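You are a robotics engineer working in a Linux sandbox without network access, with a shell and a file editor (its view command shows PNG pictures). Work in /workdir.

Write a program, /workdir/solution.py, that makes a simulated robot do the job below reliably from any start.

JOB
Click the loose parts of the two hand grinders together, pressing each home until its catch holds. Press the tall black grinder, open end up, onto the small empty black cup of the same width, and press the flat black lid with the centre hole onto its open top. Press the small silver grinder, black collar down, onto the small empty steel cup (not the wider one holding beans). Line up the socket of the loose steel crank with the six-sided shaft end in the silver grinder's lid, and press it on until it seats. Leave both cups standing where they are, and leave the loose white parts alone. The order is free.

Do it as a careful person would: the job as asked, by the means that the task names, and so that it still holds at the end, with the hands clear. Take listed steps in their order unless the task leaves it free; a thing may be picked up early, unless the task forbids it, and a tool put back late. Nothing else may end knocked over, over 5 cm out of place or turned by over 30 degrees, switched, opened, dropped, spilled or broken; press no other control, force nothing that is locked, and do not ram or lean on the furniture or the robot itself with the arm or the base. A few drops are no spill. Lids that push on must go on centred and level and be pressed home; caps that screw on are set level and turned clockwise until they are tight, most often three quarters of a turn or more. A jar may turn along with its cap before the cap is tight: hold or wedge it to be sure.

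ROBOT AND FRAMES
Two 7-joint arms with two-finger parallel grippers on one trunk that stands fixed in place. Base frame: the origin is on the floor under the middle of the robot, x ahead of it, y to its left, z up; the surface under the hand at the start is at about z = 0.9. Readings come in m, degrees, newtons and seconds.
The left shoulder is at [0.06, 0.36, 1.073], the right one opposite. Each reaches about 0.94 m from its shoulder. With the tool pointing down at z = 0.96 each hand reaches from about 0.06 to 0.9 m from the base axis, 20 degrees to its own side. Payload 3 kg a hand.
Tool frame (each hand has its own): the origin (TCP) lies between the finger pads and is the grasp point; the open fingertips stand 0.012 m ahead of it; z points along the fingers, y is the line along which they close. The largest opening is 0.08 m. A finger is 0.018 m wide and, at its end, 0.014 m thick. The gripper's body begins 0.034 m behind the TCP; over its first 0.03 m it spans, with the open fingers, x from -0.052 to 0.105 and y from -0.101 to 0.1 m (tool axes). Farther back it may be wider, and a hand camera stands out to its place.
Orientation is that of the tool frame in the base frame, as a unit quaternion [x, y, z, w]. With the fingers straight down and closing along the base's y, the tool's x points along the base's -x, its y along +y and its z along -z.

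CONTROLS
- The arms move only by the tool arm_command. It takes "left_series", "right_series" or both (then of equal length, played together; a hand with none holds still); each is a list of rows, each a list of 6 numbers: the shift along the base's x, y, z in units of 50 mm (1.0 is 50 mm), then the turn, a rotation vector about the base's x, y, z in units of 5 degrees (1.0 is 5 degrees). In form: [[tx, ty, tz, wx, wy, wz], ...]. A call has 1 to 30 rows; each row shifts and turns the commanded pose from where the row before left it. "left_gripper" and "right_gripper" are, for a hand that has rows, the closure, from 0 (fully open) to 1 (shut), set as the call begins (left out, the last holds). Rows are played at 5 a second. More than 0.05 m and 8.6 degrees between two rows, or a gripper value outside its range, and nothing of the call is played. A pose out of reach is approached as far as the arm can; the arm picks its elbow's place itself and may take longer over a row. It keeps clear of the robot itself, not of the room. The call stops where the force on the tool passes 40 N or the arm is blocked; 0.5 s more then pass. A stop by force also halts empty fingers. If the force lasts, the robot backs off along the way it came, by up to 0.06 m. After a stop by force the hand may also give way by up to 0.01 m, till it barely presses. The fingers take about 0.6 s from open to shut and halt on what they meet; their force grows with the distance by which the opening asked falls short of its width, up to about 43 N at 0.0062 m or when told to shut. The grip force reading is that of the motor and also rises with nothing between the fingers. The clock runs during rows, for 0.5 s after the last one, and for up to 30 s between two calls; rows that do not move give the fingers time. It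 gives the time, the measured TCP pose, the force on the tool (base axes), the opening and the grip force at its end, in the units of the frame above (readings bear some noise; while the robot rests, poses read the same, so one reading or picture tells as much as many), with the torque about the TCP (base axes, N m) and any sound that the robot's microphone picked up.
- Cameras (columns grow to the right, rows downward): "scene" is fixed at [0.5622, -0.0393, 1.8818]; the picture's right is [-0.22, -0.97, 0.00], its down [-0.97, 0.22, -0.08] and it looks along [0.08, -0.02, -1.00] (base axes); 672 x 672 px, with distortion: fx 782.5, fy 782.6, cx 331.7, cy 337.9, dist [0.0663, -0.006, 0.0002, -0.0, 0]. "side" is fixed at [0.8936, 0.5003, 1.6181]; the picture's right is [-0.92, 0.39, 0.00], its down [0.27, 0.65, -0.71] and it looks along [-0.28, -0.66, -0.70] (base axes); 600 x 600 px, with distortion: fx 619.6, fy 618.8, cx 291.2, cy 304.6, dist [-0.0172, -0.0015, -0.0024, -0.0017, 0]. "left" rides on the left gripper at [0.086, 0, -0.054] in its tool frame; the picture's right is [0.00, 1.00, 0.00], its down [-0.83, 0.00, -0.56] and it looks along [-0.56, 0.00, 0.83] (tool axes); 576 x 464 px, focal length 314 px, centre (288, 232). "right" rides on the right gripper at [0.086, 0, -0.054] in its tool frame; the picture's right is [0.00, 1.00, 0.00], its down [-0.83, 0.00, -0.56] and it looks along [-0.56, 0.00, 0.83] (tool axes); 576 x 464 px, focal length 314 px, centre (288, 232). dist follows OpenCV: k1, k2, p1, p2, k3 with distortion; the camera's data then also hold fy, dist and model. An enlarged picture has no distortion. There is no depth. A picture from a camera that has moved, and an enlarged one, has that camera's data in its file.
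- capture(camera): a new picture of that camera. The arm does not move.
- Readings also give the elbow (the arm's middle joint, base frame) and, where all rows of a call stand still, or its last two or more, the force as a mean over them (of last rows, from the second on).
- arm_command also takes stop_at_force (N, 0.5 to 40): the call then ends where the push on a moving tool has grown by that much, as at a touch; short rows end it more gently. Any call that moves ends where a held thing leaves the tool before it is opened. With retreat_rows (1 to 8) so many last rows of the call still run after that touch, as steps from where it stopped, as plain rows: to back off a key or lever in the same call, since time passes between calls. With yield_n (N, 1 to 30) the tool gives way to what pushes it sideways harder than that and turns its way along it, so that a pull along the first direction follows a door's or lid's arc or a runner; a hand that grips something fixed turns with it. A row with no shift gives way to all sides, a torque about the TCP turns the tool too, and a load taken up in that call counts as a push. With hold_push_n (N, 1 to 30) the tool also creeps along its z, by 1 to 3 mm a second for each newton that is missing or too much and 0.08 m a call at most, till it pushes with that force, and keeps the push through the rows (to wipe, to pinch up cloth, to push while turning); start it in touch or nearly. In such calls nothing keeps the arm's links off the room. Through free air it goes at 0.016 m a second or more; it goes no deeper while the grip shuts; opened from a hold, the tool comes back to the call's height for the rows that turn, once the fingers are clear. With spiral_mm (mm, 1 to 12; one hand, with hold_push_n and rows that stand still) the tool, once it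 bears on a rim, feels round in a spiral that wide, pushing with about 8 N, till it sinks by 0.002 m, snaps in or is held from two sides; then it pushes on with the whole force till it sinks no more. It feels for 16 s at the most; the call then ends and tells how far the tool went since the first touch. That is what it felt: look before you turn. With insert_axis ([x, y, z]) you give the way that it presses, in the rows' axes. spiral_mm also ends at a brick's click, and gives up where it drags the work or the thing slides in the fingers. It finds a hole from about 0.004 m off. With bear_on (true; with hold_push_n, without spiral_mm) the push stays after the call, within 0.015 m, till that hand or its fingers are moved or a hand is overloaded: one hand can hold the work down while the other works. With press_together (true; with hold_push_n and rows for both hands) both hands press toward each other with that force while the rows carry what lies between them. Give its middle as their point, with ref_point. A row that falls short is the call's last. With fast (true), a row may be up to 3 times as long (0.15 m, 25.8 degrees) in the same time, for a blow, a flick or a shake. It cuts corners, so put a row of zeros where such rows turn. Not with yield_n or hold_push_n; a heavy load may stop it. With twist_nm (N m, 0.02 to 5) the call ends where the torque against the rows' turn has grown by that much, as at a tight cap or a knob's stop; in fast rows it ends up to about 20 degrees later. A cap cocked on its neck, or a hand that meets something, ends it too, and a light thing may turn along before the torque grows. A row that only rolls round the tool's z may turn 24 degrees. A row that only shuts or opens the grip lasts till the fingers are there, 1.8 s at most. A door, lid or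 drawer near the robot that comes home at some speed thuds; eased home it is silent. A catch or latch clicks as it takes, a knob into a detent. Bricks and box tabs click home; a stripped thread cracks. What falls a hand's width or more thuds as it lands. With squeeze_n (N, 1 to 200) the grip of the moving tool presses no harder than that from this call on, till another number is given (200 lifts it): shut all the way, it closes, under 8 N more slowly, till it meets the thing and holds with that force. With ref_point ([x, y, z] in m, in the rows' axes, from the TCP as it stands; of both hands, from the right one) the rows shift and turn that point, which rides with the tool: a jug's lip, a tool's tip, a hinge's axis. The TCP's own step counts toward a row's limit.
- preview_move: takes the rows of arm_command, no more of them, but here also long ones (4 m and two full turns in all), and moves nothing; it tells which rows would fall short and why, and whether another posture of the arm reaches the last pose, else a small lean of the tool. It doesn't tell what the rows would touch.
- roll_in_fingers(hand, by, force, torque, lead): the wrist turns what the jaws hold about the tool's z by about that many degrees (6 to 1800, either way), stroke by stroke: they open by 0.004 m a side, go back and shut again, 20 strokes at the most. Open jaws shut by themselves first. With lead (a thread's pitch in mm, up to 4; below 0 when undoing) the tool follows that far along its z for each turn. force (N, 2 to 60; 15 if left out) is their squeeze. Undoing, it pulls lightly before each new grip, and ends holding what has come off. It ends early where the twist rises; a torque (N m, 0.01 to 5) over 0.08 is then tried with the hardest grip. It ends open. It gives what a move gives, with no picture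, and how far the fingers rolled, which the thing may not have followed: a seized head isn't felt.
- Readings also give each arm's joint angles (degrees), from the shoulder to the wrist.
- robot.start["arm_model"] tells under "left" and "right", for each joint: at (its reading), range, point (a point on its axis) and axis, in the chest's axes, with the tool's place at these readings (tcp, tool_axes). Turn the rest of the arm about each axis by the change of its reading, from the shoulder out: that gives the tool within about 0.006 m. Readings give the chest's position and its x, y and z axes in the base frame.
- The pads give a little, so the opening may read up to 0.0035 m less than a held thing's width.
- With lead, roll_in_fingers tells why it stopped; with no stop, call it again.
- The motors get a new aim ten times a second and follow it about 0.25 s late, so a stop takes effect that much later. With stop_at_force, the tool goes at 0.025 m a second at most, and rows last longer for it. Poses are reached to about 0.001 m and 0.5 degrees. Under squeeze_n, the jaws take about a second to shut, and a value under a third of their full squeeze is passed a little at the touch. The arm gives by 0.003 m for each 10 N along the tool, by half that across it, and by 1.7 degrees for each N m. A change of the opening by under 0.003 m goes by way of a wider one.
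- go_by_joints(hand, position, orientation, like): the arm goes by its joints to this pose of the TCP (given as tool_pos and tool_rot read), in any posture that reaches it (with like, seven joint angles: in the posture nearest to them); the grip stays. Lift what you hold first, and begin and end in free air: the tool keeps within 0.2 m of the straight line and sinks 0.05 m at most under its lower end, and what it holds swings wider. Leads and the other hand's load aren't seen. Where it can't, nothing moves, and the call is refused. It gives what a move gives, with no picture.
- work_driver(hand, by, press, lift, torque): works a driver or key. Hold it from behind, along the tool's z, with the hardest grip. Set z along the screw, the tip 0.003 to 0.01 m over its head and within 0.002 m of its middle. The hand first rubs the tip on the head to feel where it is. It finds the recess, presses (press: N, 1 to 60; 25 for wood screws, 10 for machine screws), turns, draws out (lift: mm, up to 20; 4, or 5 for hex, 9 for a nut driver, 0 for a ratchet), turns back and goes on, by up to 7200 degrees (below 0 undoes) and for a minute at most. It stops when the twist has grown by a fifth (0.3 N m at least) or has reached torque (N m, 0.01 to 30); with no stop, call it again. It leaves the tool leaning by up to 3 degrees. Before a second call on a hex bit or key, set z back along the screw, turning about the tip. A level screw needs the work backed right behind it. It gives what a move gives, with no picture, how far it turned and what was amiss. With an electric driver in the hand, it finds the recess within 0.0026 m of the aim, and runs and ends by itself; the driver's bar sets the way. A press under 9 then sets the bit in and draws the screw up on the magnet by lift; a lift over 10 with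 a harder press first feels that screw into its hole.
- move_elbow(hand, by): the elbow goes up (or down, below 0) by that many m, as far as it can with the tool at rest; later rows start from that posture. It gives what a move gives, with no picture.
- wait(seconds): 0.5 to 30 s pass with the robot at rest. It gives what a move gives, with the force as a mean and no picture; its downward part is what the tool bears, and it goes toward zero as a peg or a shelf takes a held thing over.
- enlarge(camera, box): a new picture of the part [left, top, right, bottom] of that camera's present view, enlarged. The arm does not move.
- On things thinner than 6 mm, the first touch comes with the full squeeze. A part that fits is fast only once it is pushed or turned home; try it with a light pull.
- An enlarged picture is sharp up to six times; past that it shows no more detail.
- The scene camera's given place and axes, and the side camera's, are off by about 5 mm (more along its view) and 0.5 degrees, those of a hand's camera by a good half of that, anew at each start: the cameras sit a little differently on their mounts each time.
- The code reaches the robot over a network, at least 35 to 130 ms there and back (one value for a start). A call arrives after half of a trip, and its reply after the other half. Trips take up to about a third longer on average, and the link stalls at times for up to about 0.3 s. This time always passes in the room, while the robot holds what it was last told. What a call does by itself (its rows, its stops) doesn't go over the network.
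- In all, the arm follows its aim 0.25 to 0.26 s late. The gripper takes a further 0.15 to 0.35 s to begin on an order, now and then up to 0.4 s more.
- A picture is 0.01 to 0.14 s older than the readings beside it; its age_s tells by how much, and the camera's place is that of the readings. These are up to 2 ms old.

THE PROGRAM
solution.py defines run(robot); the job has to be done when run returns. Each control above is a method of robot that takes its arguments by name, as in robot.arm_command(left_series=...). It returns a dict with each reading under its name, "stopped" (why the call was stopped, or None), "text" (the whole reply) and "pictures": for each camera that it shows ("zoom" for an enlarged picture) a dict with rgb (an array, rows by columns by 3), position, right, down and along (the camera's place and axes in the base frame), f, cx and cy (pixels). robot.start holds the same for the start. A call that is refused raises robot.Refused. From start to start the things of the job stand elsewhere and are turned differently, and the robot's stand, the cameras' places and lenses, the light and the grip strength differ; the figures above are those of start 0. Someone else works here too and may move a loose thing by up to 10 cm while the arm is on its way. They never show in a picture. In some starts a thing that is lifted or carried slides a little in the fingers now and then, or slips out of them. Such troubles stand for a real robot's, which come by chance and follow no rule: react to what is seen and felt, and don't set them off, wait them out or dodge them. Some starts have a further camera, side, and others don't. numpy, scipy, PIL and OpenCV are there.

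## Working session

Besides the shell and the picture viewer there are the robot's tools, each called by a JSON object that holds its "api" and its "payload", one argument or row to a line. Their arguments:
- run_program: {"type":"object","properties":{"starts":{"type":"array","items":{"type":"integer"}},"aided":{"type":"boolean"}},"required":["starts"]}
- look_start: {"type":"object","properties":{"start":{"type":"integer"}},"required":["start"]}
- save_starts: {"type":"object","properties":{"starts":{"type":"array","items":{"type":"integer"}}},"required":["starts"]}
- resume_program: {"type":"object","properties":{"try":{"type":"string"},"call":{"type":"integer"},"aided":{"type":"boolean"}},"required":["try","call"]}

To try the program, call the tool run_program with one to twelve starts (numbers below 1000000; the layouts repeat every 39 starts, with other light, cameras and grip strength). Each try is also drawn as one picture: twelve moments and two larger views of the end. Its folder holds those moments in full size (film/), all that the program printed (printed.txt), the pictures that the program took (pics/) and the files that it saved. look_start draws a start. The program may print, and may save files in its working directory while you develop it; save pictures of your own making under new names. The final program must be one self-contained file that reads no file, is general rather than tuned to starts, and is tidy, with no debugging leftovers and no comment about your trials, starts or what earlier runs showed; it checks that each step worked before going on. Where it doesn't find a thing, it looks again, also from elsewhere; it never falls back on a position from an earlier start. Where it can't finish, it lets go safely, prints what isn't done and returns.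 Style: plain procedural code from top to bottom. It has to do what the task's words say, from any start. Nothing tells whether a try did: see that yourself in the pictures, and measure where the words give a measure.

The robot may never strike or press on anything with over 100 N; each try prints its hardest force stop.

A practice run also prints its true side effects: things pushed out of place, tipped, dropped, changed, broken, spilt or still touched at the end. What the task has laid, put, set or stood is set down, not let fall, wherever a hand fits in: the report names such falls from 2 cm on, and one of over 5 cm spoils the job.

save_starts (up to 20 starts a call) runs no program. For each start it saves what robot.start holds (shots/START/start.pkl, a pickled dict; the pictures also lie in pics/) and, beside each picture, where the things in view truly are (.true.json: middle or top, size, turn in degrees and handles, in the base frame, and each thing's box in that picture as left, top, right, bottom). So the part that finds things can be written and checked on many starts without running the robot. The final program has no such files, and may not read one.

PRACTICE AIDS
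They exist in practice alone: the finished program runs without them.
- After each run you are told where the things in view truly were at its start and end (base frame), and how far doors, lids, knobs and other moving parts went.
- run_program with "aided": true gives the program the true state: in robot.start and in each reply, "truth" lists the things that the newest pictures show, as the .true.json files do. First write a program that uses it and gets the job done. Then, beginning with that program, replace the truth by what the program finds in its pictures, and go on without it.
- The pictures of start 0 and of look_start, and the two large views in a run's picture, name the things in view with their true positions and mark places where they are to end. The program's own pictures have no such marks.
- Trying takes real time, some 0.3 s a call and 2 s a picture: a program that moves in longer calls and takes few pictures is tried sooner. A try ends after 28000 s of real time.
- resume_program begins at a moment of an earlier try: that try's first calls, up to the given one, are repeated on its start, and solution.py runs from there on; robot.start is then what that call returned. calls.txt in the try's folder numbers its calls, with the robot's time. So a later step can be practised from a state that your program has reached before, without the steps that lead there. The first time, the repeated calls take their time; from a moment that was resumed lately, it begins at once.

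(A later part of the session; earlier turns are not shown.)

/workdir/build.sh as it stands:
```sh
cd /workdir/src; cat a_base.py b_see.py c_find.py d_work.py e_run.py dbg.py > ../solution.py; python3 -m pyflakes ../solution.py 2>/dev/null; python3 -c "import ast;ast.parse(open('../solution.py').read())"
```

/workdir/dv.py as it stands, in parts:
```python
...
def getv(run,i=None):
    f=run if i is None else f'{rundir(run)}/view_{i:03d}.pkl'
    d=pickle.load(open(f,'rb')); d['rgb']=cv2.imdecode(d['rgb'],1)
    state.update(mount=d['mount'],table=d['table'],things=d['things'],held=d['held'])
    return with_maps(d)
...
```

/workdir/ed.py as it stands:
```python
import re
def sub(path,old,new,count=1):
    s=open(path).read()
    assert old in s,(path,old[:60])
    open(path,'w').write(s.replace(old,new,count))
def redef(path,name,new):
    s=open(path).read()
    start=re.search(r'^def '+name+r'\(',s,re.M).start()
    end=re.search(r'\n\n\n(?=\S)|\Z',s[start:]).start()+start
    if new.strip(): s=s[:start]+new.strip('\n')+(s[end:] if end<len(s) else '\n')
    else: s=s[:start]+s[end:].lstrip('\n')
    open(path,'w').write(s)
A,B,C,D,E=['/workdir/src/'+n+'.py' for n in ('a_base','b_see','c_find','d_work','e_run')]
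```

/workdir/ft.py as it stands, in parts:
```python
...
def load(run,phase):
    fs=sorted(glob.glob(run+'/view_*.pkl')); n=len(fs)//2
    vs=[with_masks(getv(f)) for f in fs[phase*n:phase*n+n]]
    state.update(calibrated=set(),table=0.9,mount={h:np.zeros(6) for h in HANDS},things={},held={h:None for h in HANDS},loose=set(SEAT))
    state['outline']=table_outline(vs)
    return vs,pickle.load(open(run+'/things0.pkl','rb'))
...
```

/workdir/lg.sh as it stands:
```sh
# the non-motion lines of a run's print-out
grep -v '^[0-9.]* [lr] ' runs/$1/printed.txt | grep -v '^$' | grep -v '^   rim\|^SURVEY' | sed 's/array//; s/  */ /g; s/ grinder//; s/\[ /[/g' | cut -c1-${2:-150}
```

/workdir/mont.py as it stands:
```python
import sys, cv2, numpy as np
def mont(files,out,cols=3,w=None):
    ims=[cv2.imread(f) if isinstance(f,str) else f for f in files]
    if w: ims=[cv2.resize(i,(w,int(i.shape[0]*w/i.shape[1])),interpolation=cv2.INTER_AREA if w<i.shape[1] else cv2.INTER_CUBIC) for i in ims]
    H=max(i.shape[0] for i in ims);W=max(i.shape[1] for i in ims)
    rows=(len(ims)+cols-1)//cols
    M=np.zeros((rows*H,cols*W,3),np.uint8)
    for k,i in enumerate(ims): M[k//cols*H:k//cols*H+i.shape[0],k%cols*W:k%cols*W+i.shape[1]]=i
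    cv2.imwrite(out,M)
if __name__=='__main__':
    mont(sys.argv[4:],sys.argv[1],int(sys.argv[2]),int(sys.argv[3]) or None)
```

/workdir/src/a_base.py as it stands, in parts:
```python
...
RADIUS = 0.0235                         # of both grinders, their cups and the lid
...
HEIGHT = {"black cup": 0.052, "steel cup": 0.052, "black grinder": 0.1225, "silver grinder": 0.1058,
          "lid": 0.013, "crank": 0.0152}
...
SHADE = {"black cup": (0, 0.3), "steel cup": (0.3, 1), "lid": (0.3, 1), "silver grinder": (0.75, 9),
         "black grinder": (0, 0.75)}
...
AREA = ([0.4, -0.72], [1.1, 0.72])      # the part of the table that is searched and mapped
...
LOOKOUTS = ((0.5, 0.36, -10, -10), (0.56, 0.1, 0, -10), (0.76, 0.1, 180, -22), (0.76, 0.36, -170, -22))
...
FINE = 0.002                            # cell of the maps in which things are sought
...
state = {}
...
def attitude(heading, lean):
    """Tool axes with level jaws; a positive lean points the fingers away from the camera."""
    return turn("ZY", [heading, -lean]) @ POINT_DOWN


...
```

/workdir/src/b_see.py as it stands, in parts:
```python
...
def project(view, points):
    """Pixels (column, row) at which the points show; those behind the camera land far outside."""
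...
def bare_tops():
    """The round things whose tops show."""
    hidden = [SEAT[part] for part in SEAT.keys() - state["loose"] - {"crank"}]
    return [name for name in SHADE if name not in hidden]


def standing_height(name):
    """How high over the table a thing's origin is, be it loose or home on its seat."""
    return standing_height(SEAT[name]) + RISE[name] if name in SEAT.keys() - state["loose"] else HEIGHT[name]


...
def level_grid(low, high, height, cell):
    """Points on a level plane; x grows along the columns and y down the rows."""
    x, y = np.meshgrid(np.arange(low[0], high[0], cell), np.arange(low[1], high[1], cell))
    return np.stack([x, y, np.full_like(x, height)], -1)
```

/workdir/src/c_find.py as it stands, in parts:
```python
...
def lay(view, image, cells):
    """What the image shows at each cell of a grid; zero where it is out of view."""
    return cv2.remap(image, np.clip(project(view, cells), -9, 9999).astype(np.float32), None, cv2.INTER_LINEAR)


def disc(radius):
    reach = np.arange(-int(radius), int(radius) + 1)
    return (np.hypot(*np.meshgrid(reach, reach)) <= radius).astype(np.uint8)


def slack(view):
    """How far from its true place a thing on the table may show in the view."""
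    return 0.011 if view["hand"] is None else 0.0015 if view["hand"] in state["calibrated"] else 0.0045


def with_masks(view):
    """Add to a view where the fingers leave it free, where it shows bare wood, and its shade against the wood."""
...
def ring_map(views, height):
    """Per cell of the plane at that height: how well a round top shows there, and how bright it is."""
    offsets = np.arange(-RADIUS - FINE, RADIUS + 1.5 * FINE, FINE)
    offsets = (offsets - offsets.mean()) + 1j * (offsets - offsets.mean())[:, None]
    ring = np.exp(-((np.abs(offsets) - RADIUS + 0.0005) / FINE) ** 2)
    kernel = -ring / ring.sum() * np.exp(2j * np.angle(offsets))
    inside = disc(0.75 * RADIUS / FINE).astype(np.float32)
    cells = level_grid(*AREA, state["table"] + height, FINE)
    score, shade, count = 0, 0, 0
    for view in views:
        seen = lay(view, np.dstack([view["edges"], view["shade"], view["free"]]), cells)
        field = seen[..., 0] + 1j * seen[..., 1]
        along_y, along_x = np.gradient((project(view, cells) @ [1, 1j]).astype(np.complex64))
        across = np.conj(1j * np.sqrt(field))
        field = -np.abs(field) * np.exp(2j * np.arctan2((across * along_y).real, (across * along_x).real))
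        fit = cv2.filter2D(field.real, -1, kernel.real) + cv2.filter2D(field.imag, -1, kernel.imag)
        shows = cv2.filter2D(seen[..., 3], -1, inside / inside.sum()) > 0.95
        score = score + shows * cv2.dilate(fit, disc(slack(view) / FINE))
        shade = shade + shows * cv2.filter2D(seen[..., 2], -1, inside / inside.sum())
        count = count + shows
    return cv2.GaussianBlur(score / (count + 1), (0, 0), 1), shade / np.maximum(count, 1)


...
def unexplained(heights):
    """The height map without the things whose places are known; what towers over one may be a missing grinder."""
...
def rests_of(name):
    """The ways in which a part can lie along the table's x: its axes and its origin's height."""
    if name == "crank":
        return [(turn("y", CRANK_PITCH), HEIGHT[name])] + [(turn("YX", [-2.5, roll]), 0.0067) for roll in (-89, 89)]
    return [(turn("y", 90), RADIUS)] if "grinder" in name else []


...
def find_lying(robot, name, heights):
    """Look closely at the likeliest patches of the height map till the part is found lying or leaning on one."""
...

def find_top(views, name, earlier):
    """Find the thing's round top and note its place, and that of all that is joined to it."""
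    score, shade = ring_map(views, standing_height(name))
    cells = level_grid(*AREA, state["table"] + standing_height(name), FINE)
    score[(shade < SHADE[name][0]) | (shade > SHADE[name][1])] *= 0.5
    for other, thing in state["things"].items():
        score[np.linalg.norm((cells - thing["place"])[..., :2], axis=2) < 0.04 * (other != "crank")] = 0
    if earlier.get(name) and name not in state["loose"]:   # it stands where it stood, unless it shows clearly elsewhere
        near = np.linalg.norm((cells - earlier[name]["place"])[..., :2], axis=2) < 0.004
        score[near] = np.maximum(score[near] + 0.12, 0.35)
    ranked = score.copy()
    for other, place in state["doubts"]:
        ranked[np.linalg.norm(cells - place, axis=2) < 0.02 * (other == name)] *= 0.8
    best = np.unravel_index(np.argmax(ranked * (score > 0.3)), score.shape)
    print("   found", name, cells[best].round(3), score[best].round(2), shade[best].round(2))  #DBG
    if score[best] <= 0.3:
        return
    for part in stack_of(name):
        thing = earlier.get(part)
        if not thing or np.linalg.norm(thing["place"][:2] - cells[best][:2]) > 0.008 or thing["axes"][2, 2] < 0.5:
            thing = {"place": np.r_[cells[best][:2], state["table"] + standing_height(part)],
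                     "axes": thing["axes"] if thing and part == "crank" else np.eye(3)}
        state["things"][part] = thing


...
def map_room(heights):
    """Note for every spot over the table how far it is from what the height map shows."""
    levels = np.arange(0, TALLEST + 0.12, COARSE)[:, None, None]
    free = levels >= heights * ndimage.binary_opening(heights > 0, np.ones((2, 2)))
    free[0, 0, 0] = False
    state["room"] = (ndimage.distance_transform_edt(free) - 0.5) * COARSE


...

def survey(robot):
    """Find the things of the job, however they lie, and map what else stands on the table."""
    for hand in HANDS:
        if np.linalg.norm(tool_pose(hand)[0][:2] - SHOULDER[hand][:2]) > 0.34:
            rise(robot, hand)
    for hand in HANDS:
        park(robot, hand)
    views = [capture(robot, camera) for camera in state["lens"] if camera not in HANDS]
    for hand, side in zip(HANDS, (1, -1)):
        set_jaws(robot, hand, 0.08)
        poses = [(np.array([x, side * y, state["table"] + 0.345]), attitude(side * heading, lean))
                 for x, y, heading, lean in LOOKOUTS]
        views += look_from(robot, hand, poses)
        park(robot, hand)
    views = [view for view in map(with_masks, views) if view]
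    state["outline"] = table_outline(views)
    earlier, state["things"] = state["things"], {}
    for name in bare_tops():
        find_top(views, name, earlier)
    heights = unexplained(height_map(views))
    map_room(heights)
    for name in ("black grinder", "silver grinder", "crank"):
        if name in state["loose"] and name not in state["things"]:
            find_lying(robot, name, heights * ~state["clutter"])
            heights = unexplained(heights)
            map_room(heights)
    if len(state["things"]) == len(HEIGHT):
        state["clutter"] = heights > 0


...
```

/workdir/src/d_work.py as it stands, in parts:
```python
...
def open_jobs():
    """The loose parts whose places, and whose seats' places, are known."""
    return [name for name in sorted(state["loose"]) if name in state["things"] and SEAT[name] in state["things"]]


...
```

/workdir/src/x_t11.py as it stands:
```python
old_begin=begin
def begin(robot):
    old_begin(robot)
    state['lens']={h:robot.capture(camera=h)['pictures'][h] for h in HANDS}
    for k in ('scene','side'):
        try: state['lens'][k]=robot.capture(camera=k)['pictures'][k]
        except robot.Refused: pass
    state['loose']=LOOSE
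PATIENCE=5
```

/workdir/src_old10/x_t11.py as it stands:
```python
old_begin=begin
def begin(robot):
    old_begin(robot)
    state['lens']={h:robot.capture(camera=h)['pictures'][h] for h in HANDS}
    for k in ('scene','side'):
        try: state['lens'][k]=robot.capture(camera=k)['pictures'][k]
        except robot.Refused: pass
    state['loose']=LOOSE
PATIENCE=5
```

View /workdir/runs/062_start104/film.png

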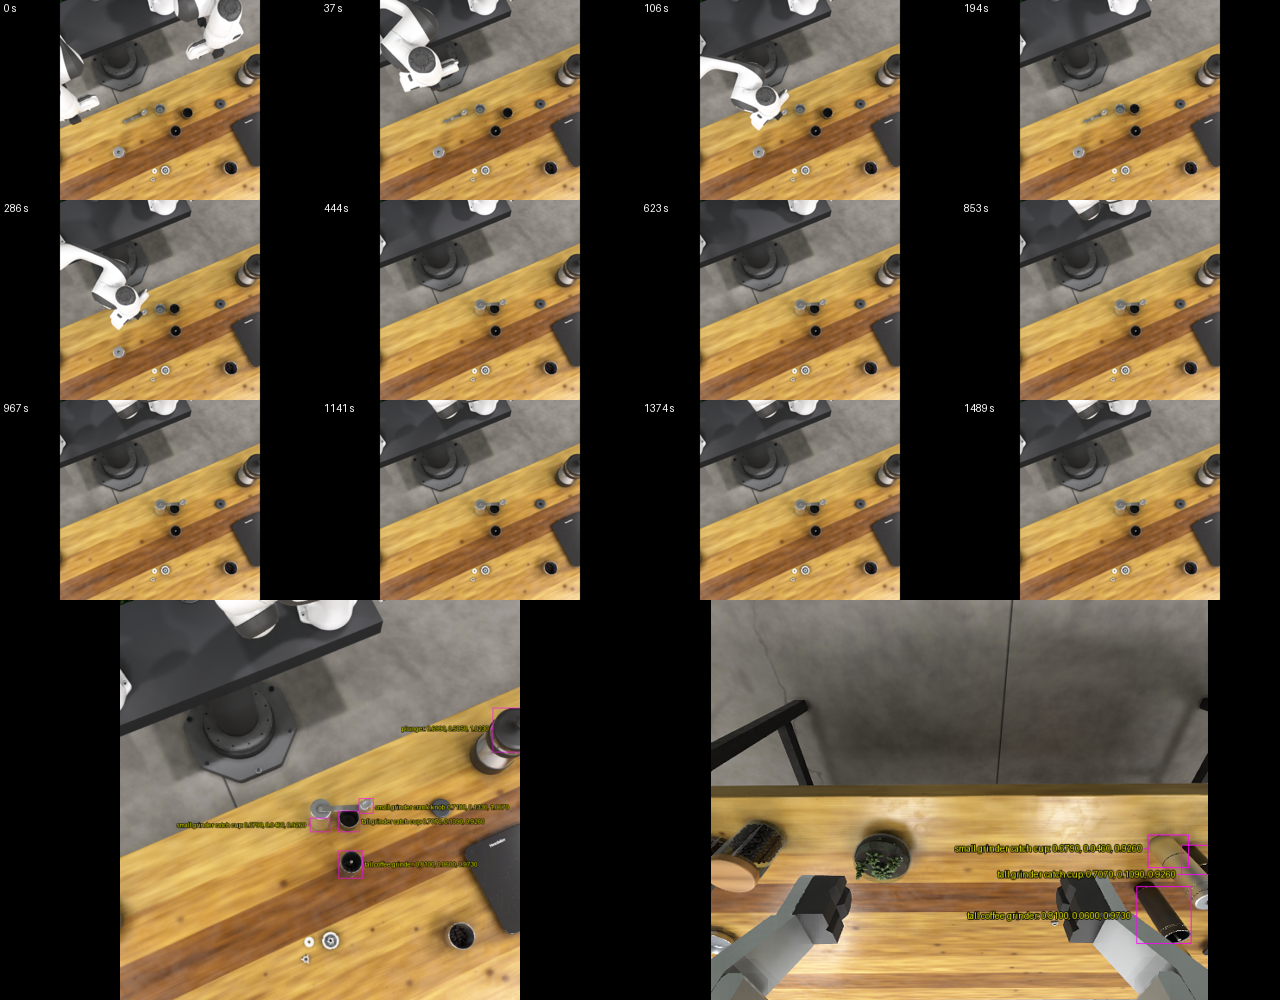

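```bash
cd /workdir; sh lg.sh 062_start104 | grep -v '^ERR' | head -24;  sh lg.sh 062_start104 | grep -a 'black cup' | tail -20 | uniq -c; sh lg.sh 062_start122 | grep -v '^ found\|^ERR' | tail -32
```

```text
 found black cup [0.748 0.156 0.952] 0.45 0.12
 found steel cup [0.678 0.046 0.952] 0.36 0.75
 found lid [0.768 0.33 0.913] 0.49 0.66
 found silver [0.79 -0.2 1.006] 0.37 1.36
 found black [0.81 0.06 1.022] 0.43 0.17
 cal right steel cup [679.01 45.96 951.72 23.36 -1.13 2.74 -0.53 -1.88 -3.3 5.39] 0.336
 lying crank 18 [659.8 -128.17 915.1 ] (np.float64(89.9), [-0.2, 0.0, 0.98]) 0.61 [0.61 0.6 0.59 0.32 0.32 0.26 0.26]
PLAN black left 25 10 26 None
 cal left steel cup [679.03 45.98 951.22 23.46 -0.83 -0.93 3.92 -0.77 -4.91 3.59] 0.293
setback: the black cup is not where it was seen
 found black cup [0.4 -0.72 0.952] 0.0 0.0
 found steel cup [0.68 0.046 0.952] 0.41 0.73
 found lid [0.77 0.33 0.913] 0.44 0.66
 found silver [0.79 -0.2 1.006] 0.31 1.37
 found black [0.81 0.06 1.022] 0.38 0.16
 lying crank 38 [659.84 -128.47 915.4 ] (np.float64(90.0), [-0.2, 0.0, 0.98]) 0.61 [0.61 0.6 0.33 0.33 0.3 0.28 0.28]
PLAN silver right 5 23 1051 None
 top steel cup [679.19 46.11 951.63 23.44] 0.12
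 top silver [790.03 -199.88 1006.16 23.23] 0.157
 again silver 44 [-0.17 -0.05 0.86] 0.0 0.67 0.48
 grip silver 45 tip [-0.17 -0.02 0.46] turn [-0.1 0.2 -0.1] 0.63 0.48 []
 grip silver 46 tip [-0.09 -0.1 0.02] turn [-0.1 0.1 0. ] 0.68 0.64 []
 grip silver 47 tip [-0.12 -0.1 0.1 ] turn [-0.1 0. 0. ] 0.66 0.63 []
 again steel cup 48 [-0.39 -0.36 0. ] 0.0 0.41 0.26
     19  found black cup [0.4 -0.72 0.952] 0.0 0.0
      1 not done: the black is not on the black cup
setback: the crank slipped out of the fingers
 lying crank 68 [655.81 -166.01 915.23] (np.float64(94.7), [-0.2, 0.0, 0.98]) 0.61 [0.61 0.6 0.6 0.35 0.34 0.33 0.31]
PLAN crank right 15 10 10 None
 top silver [810.1 -278.06 1036.42 23.06] 0.061
 shaft -29.3 0.54 []
 lying crank 72 [655.54 -165.85 915.05] (np.float64(94.8), [-0.2, 0.0, 0.98]) 0.72 [0.72 0.71 0.71]
 again crank 74 [-0.16 0.41 -0.62] 0.0 0.7 0.6
 grip crank 75 tip [-0.27 0.14 -0.42] turn [0.1 -0.1 0.2] 0.69 0.2 []
 grip crank 76 tip [-1.72 0.06 -0.7 ] turn [-0.1 4.3 0. ] 0.61 0.14 []
SLID
 grip crank 77 tip [-0.42 -0.04 0.1 ] turn [-0. 0.4 -0. ] 0.62 0.59 []
 again silver 78 [-0.23 -0.11 0. ] 0.0 0.55 0.45
FEEL crank [-0. -0. 0.] [-0.2 0.3 10.4]
FEEL crank [0.2 -0.2 0. ] [0.7 -0.5 10.6]
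FEEL crank [-0.1 -0.3 0. ] [-0.1 -1. 10.6]
FEEL crank [0.1 -0. 0. ] [0.6 0. 10.4]
FEEL crank [-0.3 -0.2 0. ] [-0.2 0.1 10.3]
 grip crank 79 tip [-0.91 -0.04 0.23] turn [-0. 0.8 -0.2] 0.67 0.52 []
SLID
 again silver 80 [-0.13 0.51 0. ] 0.0 0.6 0.26
FEEL crank [-0.6 -0.3 0. ] [-0.7 -0.3 11. ]
FEEL crank [0.3 0.8 0. ] [-0.1 0.7 8.6]
FEEL crank [0.4 0.8 0. ] [0.3 0.8 10.9]
FEEL crank [-0.7 0.8 0. ] [-1.1 0.7 10.6]
FEEL crank [0.1 -0.2 0. ] [0.7 -0.1 2.4]
PRESS 8 [815.3 -281. 1050.7] 0
LEFT crank [0.7 -0.3 2.4]
PRESS 12 [813.4 -278.8 1054.9] 1
HOME crank [0.3 1. 1.2] True
the crank has clicked onto the silver
DONE crank
END set() 1 4 
```

```bash
cd /workdir; cat > t16.py <<'E'
from dv import *
ims=[]
for i in range(27,38):
    d=getv('062_start104',i)
    print(i,d['hand'],d['rgb'].shape,d['time'])
    c=project(d,np.array([0.70,0.08,0.95])).astype(int)
    im=cv2.copyMakeBorder(d['rgb'][:,:,::-1].copy(),300,300,300,300,cv2.BORDER_CONSTANT)
    c=np.clip(c+300,100,np.array(im.shape[1::-1])-100)
    im=cv2.resize(im[c[1]-100:c[1]+100,c[0]-100:c[0]+100],(380,380),interpolation=cv2.INTER_CUBIC)
    cv2.putText(im,str(i),(5,25),0,.8,(255,255,0),2)
    ims.append(im)
ims.append(ims[0]*0)
cv2.imwrite('v/a.png',np.vstack([np.hstack(ims[k:k+4]) for k in (0,4,8)]))
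E
python3 t16.py
```

```text
27 left (464, 576, 3) 181.6
28 None (672, 672, 3) 194.3
29 None (600, 600, 3) 194.3
30 left (464, 576, 3) 198.1
31 left (464, 576, 3) 201.2
32 left (464, 576, 3) 207.7
33 left (464, 576, 3) 210.8
34 right (464, 576, 3) 220.5
35 right (464, 576, 3) 223.6
36 right (464, 576, 3) 230.1
37 right (464, 576, 3) 233.2
```

View /workdir/v/a.png

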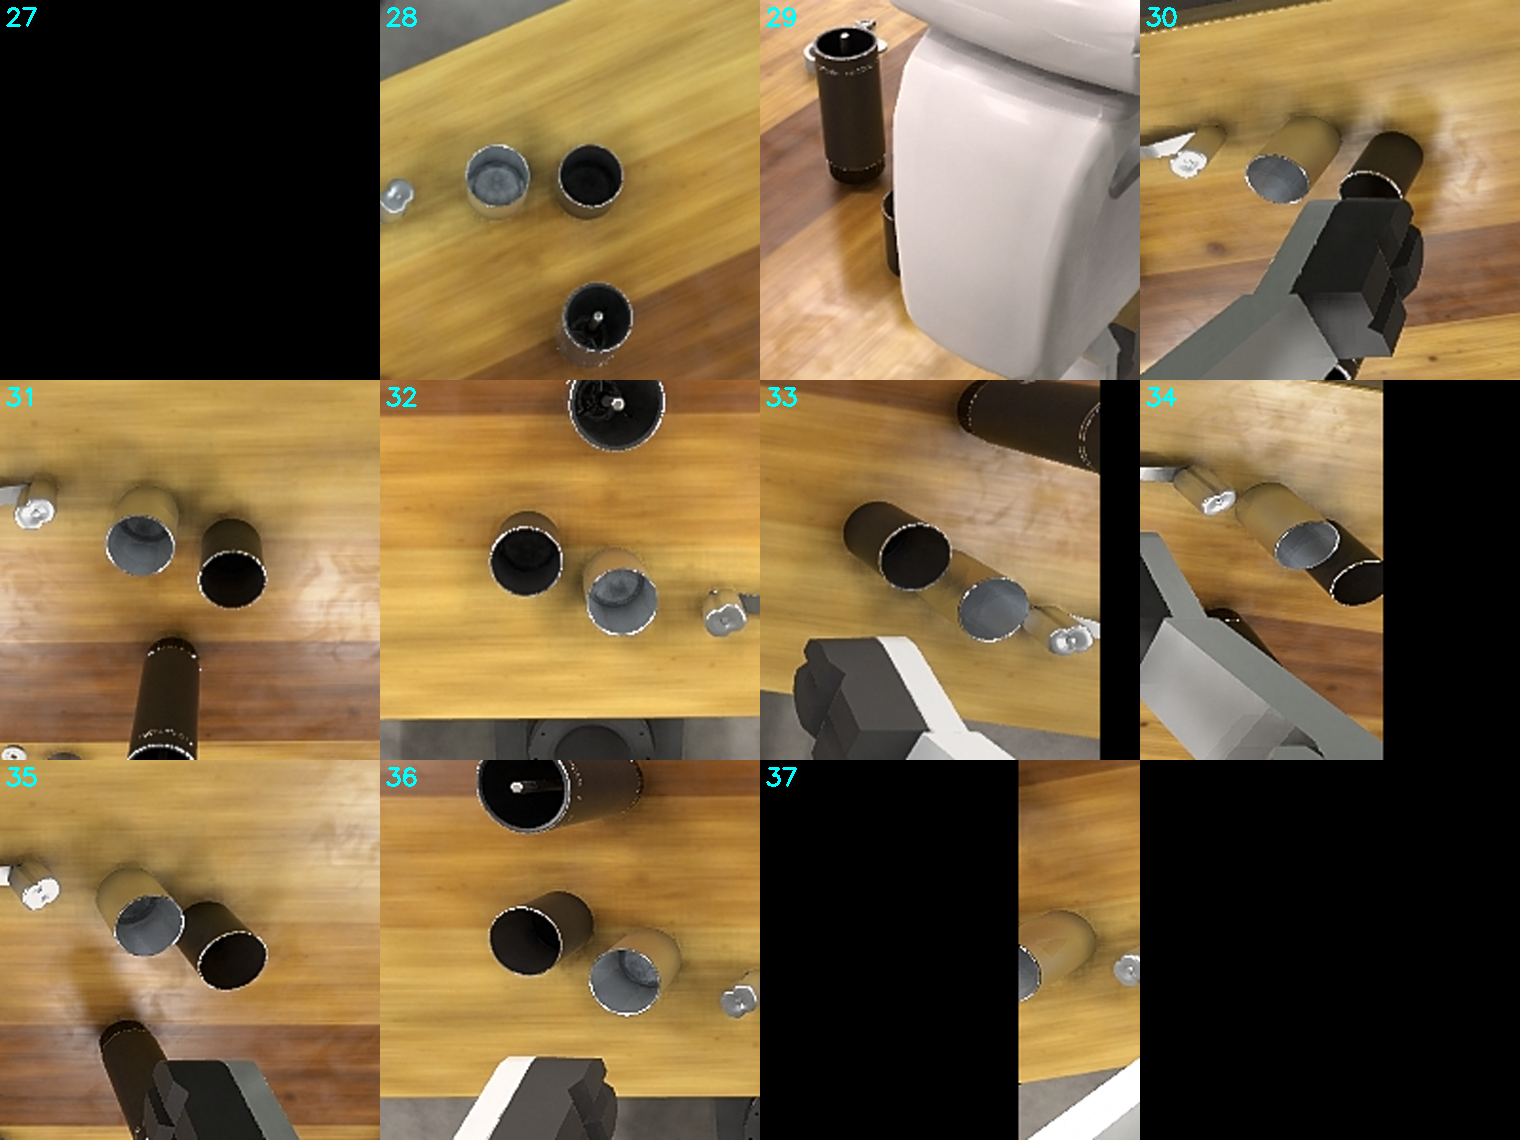

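```bash
cd /workdir; cat > ft5.py <<'E'
import os; os.environ['OMP_NUM_THREADS']='1'; os.environ['OPENBLAS_NUM_THREADS']='1'
from dv import *
cv2.setNumThreads(1)
def per_view(views,height):
    offsets = np.arange(-RADIUS - FINE, RADIUS + 1.5 * FINE, FINE)
    offsets = (offsets - offsets.mean()) + 1j * (offsets - offsets.mean())[:, None]
    ring = np.exp(-((np.abs(offsets) - RADIUS + 0.0005) / FINE) ** 2)
    kernel = -ring / ring.sum() * np.exp(2j * np.angle(offsets))
    inside = disc(0.75 * RADIUS / FINE).astype(np.float32)
    cells = level_grid(*AREA, state["table"] + height, FINE)
    out=[]
    for view in views:
        seen = lay(view, np.dstack([view["edges"], view["shade"], view["free"]]), cells)
        field = seen[..., 0] + 1j * seen[..., 1]
        along_y, along_x = np.gradient((project(view, cells) @ [1, 1j]).astype(np.complex64))
        across = np.conj(1j * np.sqrt(field))
        field = -np.abs(field) * np.exp(2j * np.arctan2((across * along_y).real, (across * along_x).real))
        fit = cv2.filter2D(field.real, -1, kernel.real) + cv2.filter2D(field.imag, -1, kernel.imag)
        shows = cv2.filter2D(seen[..., 3], -1, inside / inside.sum()) > 0.95
        out.append((shows,cv2.dilate(fit, disc(slack(view) / FINE)),cv2.filter2D(seen[..., 2], -1, inside / inside.sum())))
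    return cells,[np.array(x) for x in zip(*out)]
if __name__=='__main__':
    views=[]
    for i in range(28,38):
        d=getv('062_start104',i); state.update(d['rest']); views.append(with_masks(d))
    views=[v for v in views if v]
    for name,p in (('black cup',(0.707,0.109)),('steel cup',(0.679,0.046)),('silver grinder',(0.79,-0.2)),('black grinder',(0.81,0.06))):
        cells,(shows,fit,shade)=per_view(views,HEIGHT[name])
        ij=np.unravel_index(np.linalg.norm(cells[...,:2]-p,axis=2).argmin(),cells.shape[:2])
        s=(slice(None),)+ij
        print(name,[v['id'] for v in views],shows[s].astype(int),fit[s].round(2),shade[s].round(2),sep='\n  ')
E
python3 ft5.py; cat runs/0[3-6]*/printed.txt | grep -a '^   found' | awk '{n=$2; if($3!~/^\[/) n=n" "$3; s=$(NF-1); h[n" "int(s*20)/20]++} END{for(k in h) print k,h[k]}' | sort | awk '{k=$1" "($2~/[a-z]/?$2:""); if(k!=l){printf "\n%s: ",k; l=k}; printf "%s(%s) ",$(NF-1),$NF}'
```

```text
black cup
  [28, 29, 30, 31, 32, 33, 34, 35, 36, 37]
  [1 1 0 1 1 1 0 1 1 0]
  [ 0.43  0.1   0.16  0.46  0.38  0.46  0.36  0.47  0.37 -0.  ]
  [0.31 1.48 0.18 0.05 0.12 0.17 0.14 0.1  0.14 0.  ]
steel cup
  [28, 29, 30, 31, 32, 33, 34, 35, 36, 37]
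  [1 1 0 1 1 0 0 1 1 0]
  [0.43 0.01 0.42 0.46 0.42 0.4  0.47 0.41 0.38 0.16]
  [0.68 1.42 0.71 0.49 0.58 0.82 0.62 0.54 0.62 0.16]
silver grinder
  [28, 29, 30, 31, 32, 33, 34, 35, 36, 37]
  [1 1 0 0 0 0 1 1 1 1]
  [ 0.34  0.   -0.    0.6   0.17 -0.    0.64  0.65  0.48  0.49]
  [ 0.99  1.62  0.    1.63  0.35 -0.    1.62  1.65  1.23  1.09]
black grinder
  [28, 29, 30, 31, 32, 33, 34, 35, 36, 37]
  [1 1 0 1 1 0 0 0 1 0]
  [ 0.46  0.55  0.31  0.56  0.5  -0.    0.04  0.03  0.51 -0.  ]
  [ 0.33  0.19  0.75  0.08  0.15  0.    0.76  0.3   0.08 -0.  ]

black cup: 0(19) 0.3(1) 0.35(29) 0.4(57) 0.45(45) 0.5(22) 0.55(4) 0.6(1) 
black grinder: 0(34) 0.3(3) 0.35(29) 0.4(76) 0.45(45) 0.5(5) 0.55(1) 
lid : 0(4) 0.3(2) 0.35(11) 0.4(61) 0.45(124) 0.5(50) 
silver grinder: 0(7) 0.3(6) 0.35(43) 0.4(60) 0.45(79) 0.5(49) 0.55(9) 
steel cup: 0(5) 0.3(16) 0.35(67) 0.4(48) 0.45(32) 0.5(16) 0.55(1) 
```

```bash
cd /workdir; cat > ft6.py <<'E'
from ft5 import *
import re
part=int(sys.argv[1]); out=[]
runs=[r for r in sorted(glob.glob('runs/0[3-6]*')) if os.path.exists(r+'/view_012.pkl') and int(r[5:8])>=37][part::2]
for r in runs:
    fs=sorted(glob.glob(r+'/view_*.pkl')); ds=[pickle.load(open(f,'rb')) for f in fs]
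    done=0
    for i,d in enumerate(ds):
        if d['hand'] is None and d['rgb'] is not None and (i==0 or ds[i-1]['hand']) and i+9<len(ds) and done<3:
            n=9+(ds[i+1]['hand'] is None)
            if i+n>=len(ds) or [x['hand'] for x in ds[i+n-8:i+n]]!=['left']*4+['right']*4: continue
            done+=1
            views=[getv(f) for f in fs[i:i+n]]; state.update(ds[i+n-1]['rest'])
            views=[v for v in map(with_masks,views) if v]
            after=ds[i+n]['things']; known={}
            for name in bare_tops():
                cells,(shows,fit,shade)=per_view(views,standing_height(name))
                score=cv2.GaussianBlur(((shows*fit).sum(0)/(shows.sum(0)+1)).astype(np.float32),(0,0),1)
                w=shows*(np.maximum(fit,0)**2+1e-4)
                old=(shows*shade).sum(0)/np.maximum(shows.sum(0),1); new=(w*shade).sum(0)/(w.sum(0)+1e-9)
                row={'run':r[5:],'view':i+1,'name':name,'loose':name in state['loose']}
                ex=np.zeros(score.shape,bool)
                for o,p in known.items(): ex|=np.linalg.norm(cells[...,:2]-p[:2],axis=2)<0.04
                near=np.zeros(score.shape,bool)
                if name in after and after[name]['axes'][2,2]>0.99:
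                    near=np.linalg.norm(cells[...,:2]-after[name]['place'][:2],axis=2)<0.012; known[name]=after[name]['place']
                    ij=np.unravel_index((score*near).argmax(),score.shape)
                    row.update(score=score[ij],old=old[ij],new=new[ij])
                for k,sh in (('fold',old),('fnew',new)):
                    s=score*np.where((sh<SHADE[name][0])|(sh>SHADE[name][1]),.5,1)*~ex*~near
                    ij=np.unravel_index(s.argmax(),s.shape); row[k]=(round(float(s[ij]),2),cells[ij][:2].round(3).tolist(),round(float(sh[ij]),2))
                out.append(row)
    pickle.dump(out,open(f'ft6_{part}.pkl','wb'))
E
time (python3 ft6.py 0 & python3 ft6.py 1; wait)
```

```text
real	6m29.743s
user	11m32.307s
sys	0m4.121s
```

```bash
cd /workdir; cat > ft7.py <<'E'
import pickle,numpy as np
R=pickle.load(open('ft6_0.pkl','rb'))+pickle.load(open('ft6_1.pkl','rb'))
print(len(R))
q=lambda a:np.percentile(a,[0,2,10,50,90,98,100]).round(2)
for n in sorted({r['name'] for r in R}):
  for loose in (True,False):
    rs=[r for r in R if r['name']==n and 'score' in r and r['loose']==loose]
    if not rs: continue
    print(n,loose,len(rs)); 
    for k in ('score','old','new'): print('   ',k,q([r[k] for r in rs]))
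    for k in ('fold','fnew'): print('   ',k,q([r[k][0] for r in rs]),'margin',q([r['score']-r[k][0] for r in rs])[:3])
for r in R:
    if 'score' not in r: print(r['run'],r['view'],r['name'],r['fold'],r['fnew'])
E
python3 ft7.py
```

```text
509
black cup False 89
    score [0.34 0.36 0.39 0.43 0.47 0.49 0.51]
    old [0.06 0.07 0.09 0.11 0.14 0.16 0.19]
    new [0.06 0.07 0.09 0.11 0.14 0.15 0.16]
    fold [0.15 0.17 0.19 0.24 0.29 0.32 0.37] margin [0.04 0.12 0.14]
    fnew [0.17 0.19 0.22 0.25 0.28 0.3  0.34] margin [0.08 0.13 0.14]
black grinder True 88
    score [0.34 0.36 0.4  0.43 0.46 0.48 0.48]
    old [0.1  0.11 0.11 0.14 0.17 0.27 0.32]
    new [0.1  0.1  0.11 0.14 0.16 0.2  0.22]
    fold [0.17 0.2  0.21 0.26 0.28 0.29 0.3 ] margin [0.11 0.13 0.15]
    fnew [0.17 0.2  0.21 0.26 0.28 0.29 0.3 ] margin [0.11 0.13 0.15]
black grinder False 6
    score [0.36 0.36 0.36 0.38 0.42 0.43 0.43]
    old [0.11 0.11 0.12 0.13 0.18 0.2  0.21]
    new [0.11 0.11 0.11 0.13 0.17 0.18 0.18]
    fold [0.2  0.2  0.2  0.22 0.25 0.26 0.26] margin [0.1  0.11 0.12]
    fnew [0.2  0.2  0.2  0.22 0.25 0.26 0.26] margin [0.1  0.11 0.12]
lid True 97
    score [0.41 0.42 0.43 0.49 0.52 0.52 0.53]
    old [0.55 0.55 0.58 0.62 0.67 0.75 0.76]
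    new [0.53 0.54 0.56 0.61 0.66 0.69 0.72]
    fold [0.22 0.23 0.24 0.3  0.34 0.36 0.37] margin [0.09 0.13 0.15]
    fnew [0.22 0.23 0.25 0.3  0.34 0.36 0.37] margin [0.09 0.13 0.15]
lid False 14
    score [0.3  0.3  0.32 0.36 0.4  0.41 0.41]
    old [0.52 0.53 0.55 0.63 0.74 0.78 0.79]
    new [0.55 0.55 0.55 0.63 0.73 0.77 0.78]
    fold [0.18 0.19 0.2  0.24 0.28 0.3  0.31] margin [0.05 0.06 0.06]
    fnew [0.18 0.19 0.2  0.24 0.28 0.3  0.31] margin [0.05 0.06 0.06]
silver grinder True 99
    score [0.31 0.35 0.39 0.48 0.52 0.54 0.56]
    old [1.15 1.2  1.23 1.37 1.5  1.54 1.55]
    new [1.16 1.17 1.25 1.44 1.59 1.63 1.66]
    fold [0.18 0.18 0.21 0.26 0.3  0.33 0.4 ] margin [0.01 0.08 0.14]
    fnew [0.15 0.18 0.21 0.26 0.3  0.33 0.4 ] margin [0.01 0.08 0.14]
silver grinder False 12
    score [0.24 0.25 0.31 0.43 0.48 0.48 0.49]
    old [1.18 1.19 1.24 1.34 1.59 1.72 1.75]
    new [1.26 1.27 1.32 1.39 1.62 1.74 1.77]
    fold [0.15 0.16 0.18 0.25 0.34 0.35 0.35] margin [0.06 0.07 0.1 ]
    fnew [0.15 0.16 0.18 0.25 0.34 0.35 0.35] margin [0.06 0.07 0.1 ]
steel cup False 97
    score [0.16 0.29 0.34 0.39 0.46 0.47 0.48]
    old [0.4  0.44 0.49 0.54 0.59 0.73 0.75]
    new [0.4  0.44 0.48 0.54 0.59 0.65 0.66]
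    fold [0.21 0.22 0.23 0.27 0.31 0.34 0.39] margin [-0.15  0.01  0.06]
    fnew [0.21 0.22 0.23 0.27 0.31 0.34 0.39] margin [-0.15  0.02  0.06]
037_start40 35 black grinder (0.2, [1.048, 0.16], 0.2) (0.2, [1.048, 0.16], 0.2)
039_start54 22 steel cup (0.3, [0.63, -0.012], 0.72) (0.3, [0.63, -0.012], 0.6)
055_start95 33 black grinder (0.26, [1.038, 0.222], 0.43) (0.26, [1.038, 0.222], 0.43)
055_start95 47 steel cup (0.25, [1.01, 0.168], 0.41) (0.25, [1.01, 0.168], 0.42)
055_start95 47 black grinder (0.26, [1.038, 0.222], 0.43) (0.26, [1.038, 0.222], 0.43)
062_start104 28 black cup (0.16, [0.806, 0.058], 0.26) (0.31, [0.708, 0.11], 0.14)
062_start104 60 black cup (0.15, [0.804, 0.054], 0.27) (0.27, [0.708, 0.11], 0.17)
```

```bash
cd /workdir; python3 - <<'E'
from ed import *
sub(C,'''    """Per cell of the plane at that height: how well a round top shows there, and how bright it is."""''',
'''    """Per cell of the plane at that height: how well a round top shows there, and how bright it is where it does."""''')
sub(C,'''    score, shade, count = 0, 0, 0
''','''    fits, shades, count = [], [], 0
''')
sub(C,'''        score = score + shows * cv2.dilate(fit, disc(slack(view) / FINE))
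        shade = shade + shows * cv2.filter2D(seen[..., 2], -1, inside / inside.sum())
        count = count + shows
    return cv2.GaussianBlur(score / (count + 1), (0, 0), 1), shade / np.maximum(count, 1)
''','''        fits.append(shows * cv2.dilate(fit, disc(slack(view) / FINE)))
        shades.append(cv2.filter2D(seen[..., 2], -1, inside / inside.sum()))
        count = count + shows
    shade = np.average(shades, axis=0, weights=np.maximum(fits, 0.001) ** 2)
    return cv2.GaussianBlur(sum(fits) / (count + 1), (0, 0), 1), shade
''')
sub(C,'''def find_top(views, name, earlier):
    """Find the thing's round top and note its place, and that of all that is joined to it."""''','''def find_top(views, name, earlier, least=0.3):
    """Find the thing's round top and note its place, and that of all that is joined to it."""''')
sub(C,'''np.argmax(ranked * (score > 0.3))''','''np.argmax(ranked * (score > least))''')
sub(C,'''    if score[best] <= 0.3:''','''    if score[best] <= least:''')
sub(C,'''def survey(robot):
    """Find the things of the job, however they lie, and map what else stands on the table."""''','''def survey(robot, roam):
    """Find the things of the job, however they lie, and map what else stands on the table.

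    The hands look from spots that are up to roam away from the usual ones.
    """''')
sub(C,'''        poses = [(np.array([x, side * y, state["table"] + 0.345]), attitude(side * heading, lean))
                 for x, y, heading, lean in LOOKOUTS]
''','''        poses = [(np.r_[[x, side * y] + state["random"].uniform(-roam, roam, 2), state["table"] + 0.345],
                  attitude(side * heading, lean)) for x, y, heading, lean in LOOKOUTS]
''')
sub(C,'''    for name in ("black grinder", "silver grinder", "crank"):
        if name in state["loose"] and name not in state["things"]:
            find_lying(robot, name, heights * ~state["clutter"])
            heights = unexplained(heights)
            map_room(heights)
''','''    for name in [name for name in HEIGHT if name not in state["things"]]:
        if name in state["loose"] and rests_of(name):
            find_lying(robot, name, heights * ~state["clutter"])
        if name in bare_tops() and name not in state["things"] and roam:
            find_top(views, name, earlier, least=0.22)
        heights = unexplained(heights)
        map_room(heights)
''')
sub(E,'''    survey(robot)
    for name in open_jobs():''','''    survey(robot, 0)
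    if len(state["things"]) < len(HEIGHT):
        survey(robot, 0.06)
    for name in open_jobs():''')
E
grep -n "survey(" src/[a-e]_*.py; awk '$2>178 && $2<196' runs/062_start104/calls.txt
```

```text
src/c_find.py:229:def survey(robot, roam):
src/e_run.py:33:    survey(robot, 0)
src/e_run.py:35:        survey(robot, 0.06)
62 178.2 s arm_command
63 181.6 s arm_command
64 181.7 s enlarge
65 185.0 s arm_command
66 188.8 s arm_command
67 194.3 s go_by_joints
68 194.4 s capture
69 194.5 s capture
70 195.9 s arm_command
```

```bash
cd /workdir; python3 - <<'E'
from ed import *
sub(C,'''def survey(robot, roam):
    """Find the things of the job, however they lie, and map what else stands on the table.

    The hands look from spots that are up to roam away from the usual ones.
    """''','''def survey(robot, second=False):
    """Find the things of the job, however they lie, and map what else stands on the table.

    A second search looks from other spots, and takes a faint top where it finds no clear one.
    """''')
sub(C,'''        poses = [(np.r_[[x, side * y] + state["random"].uniform(-roam, roam, 2), state["table"] + 0.345],
''','''        poses = [(np.r_[[x, side * y] + second * state["random"].uniform(-0.06, 0.06, 2), state["table"] + 0.345],
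''')
sub(C,'''name not in state["things"] and roam:''','''name not in state["things"] and second:''')
sub(E,'''    survey(robot, 0)
''','''    survey(robot)
''')
sub(E,'''survey(robot, 0.06)''','''survey(robot, second=True)''')
E
sh build.sh; sed "s/LOOSE/set(SEAT)/" src/x_t11.py >> solution.py; cat >> solution.py <<'E'
old_find_top=find_top
def find_top(views,name,earlier,least=0.3):
    if name=='black cup' and least==0.3 and state['setbacks']==0: return
    old_find_top(views,name,earlier,least)
E
```

```text
(no output)
```

{"api": "resume_program", "payload": {
  "try": "062_start104",
  "call": 64
}}

```text
start 104: the program ran to its end; ended at 1168 s after 483 calls; force stops 0; side effects: none; picture: runs/063_start104/film.png
truly, at the start (base frame, m): tall grinder catch cup middle [0.749, 0.157, 0.926], turned -65.0 degrees; tall coffee grinder middle [0.81, 0.06, 0.973], turned 90.0 degrees; small grinder catch cup middle [0.679, 0.046, 0.926], turned 145.0 degrees; small grinder hex drive middle [0.79, -0.2, 0.998], turned 90.0 degrees; small grinder lid middle [0.79, -0.2, 1.0], turned 90.0 degrees; small coffee grinder middle [0.79, -0.2, 0.961], turned 90.0 degrees; plunger middle [0.699, 0.505, 1.023], turned 110.0 degrees; small grinder crank handle middle [0.66, -0.081, 0.902], turned 90.0 degrees; glass succulent planter middle [0.69, -0.51, 0.942], turned 90.0 degrees; small grinder crank knob middle [0.66, -0.03, 0.923], turned to -0.0 degrees (shut 0.0, open 360.0); coffee press middle [0.69, 0.53, 0.986], turned 110.0 degrees; tall grinder lid middle [0.77, 0.33, 0.906], turned 90.0 degrees; tall grinder shaft middle [0.81, 0.06, 0.957], turned to -0.0 degrees (shut 0.0, open 360.0); tall grinder ring burr middle [0.81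, 0.06, 0.918], turned 90.0 degrees; tall grinder cone burr middle [0.81, 0.06, 0.918], turned 90.0 degrees
truly, at the end (base frame, m): tall grinder catch cup middle [0.707, 0.109, 0.926], turned -66.0 degrees; tall coffee grinder middle [0.707, 0.109, 1.002], turned 42.0 degrees; small grinder catch cup middle [0.68, 0.045, 0.926], turned 144.0 degrees; small grinder hex drive middle [0.68, 0.045, 1.027], turned 102.0 degrees; plunger middle [0.699, 0.505, 1.023], turned 110.0 degrees
truly, parts that move: small grinder crank knob turns from 0 (shut) to 360 (open) degrees: -0 at the start, -0 to 0.2 on the way, 0.2 at the end; tall grinder shaft turns from 0 (shut) to 360 (open) degrees: -0 at the start, -0 to -0 on the way, -0 at the end; small grinder shaft turns from 0 (shut) to 360 (open) degrees: 0.1 at the start, 0.1 to 0.1 on the way, 0.1 at the end
```

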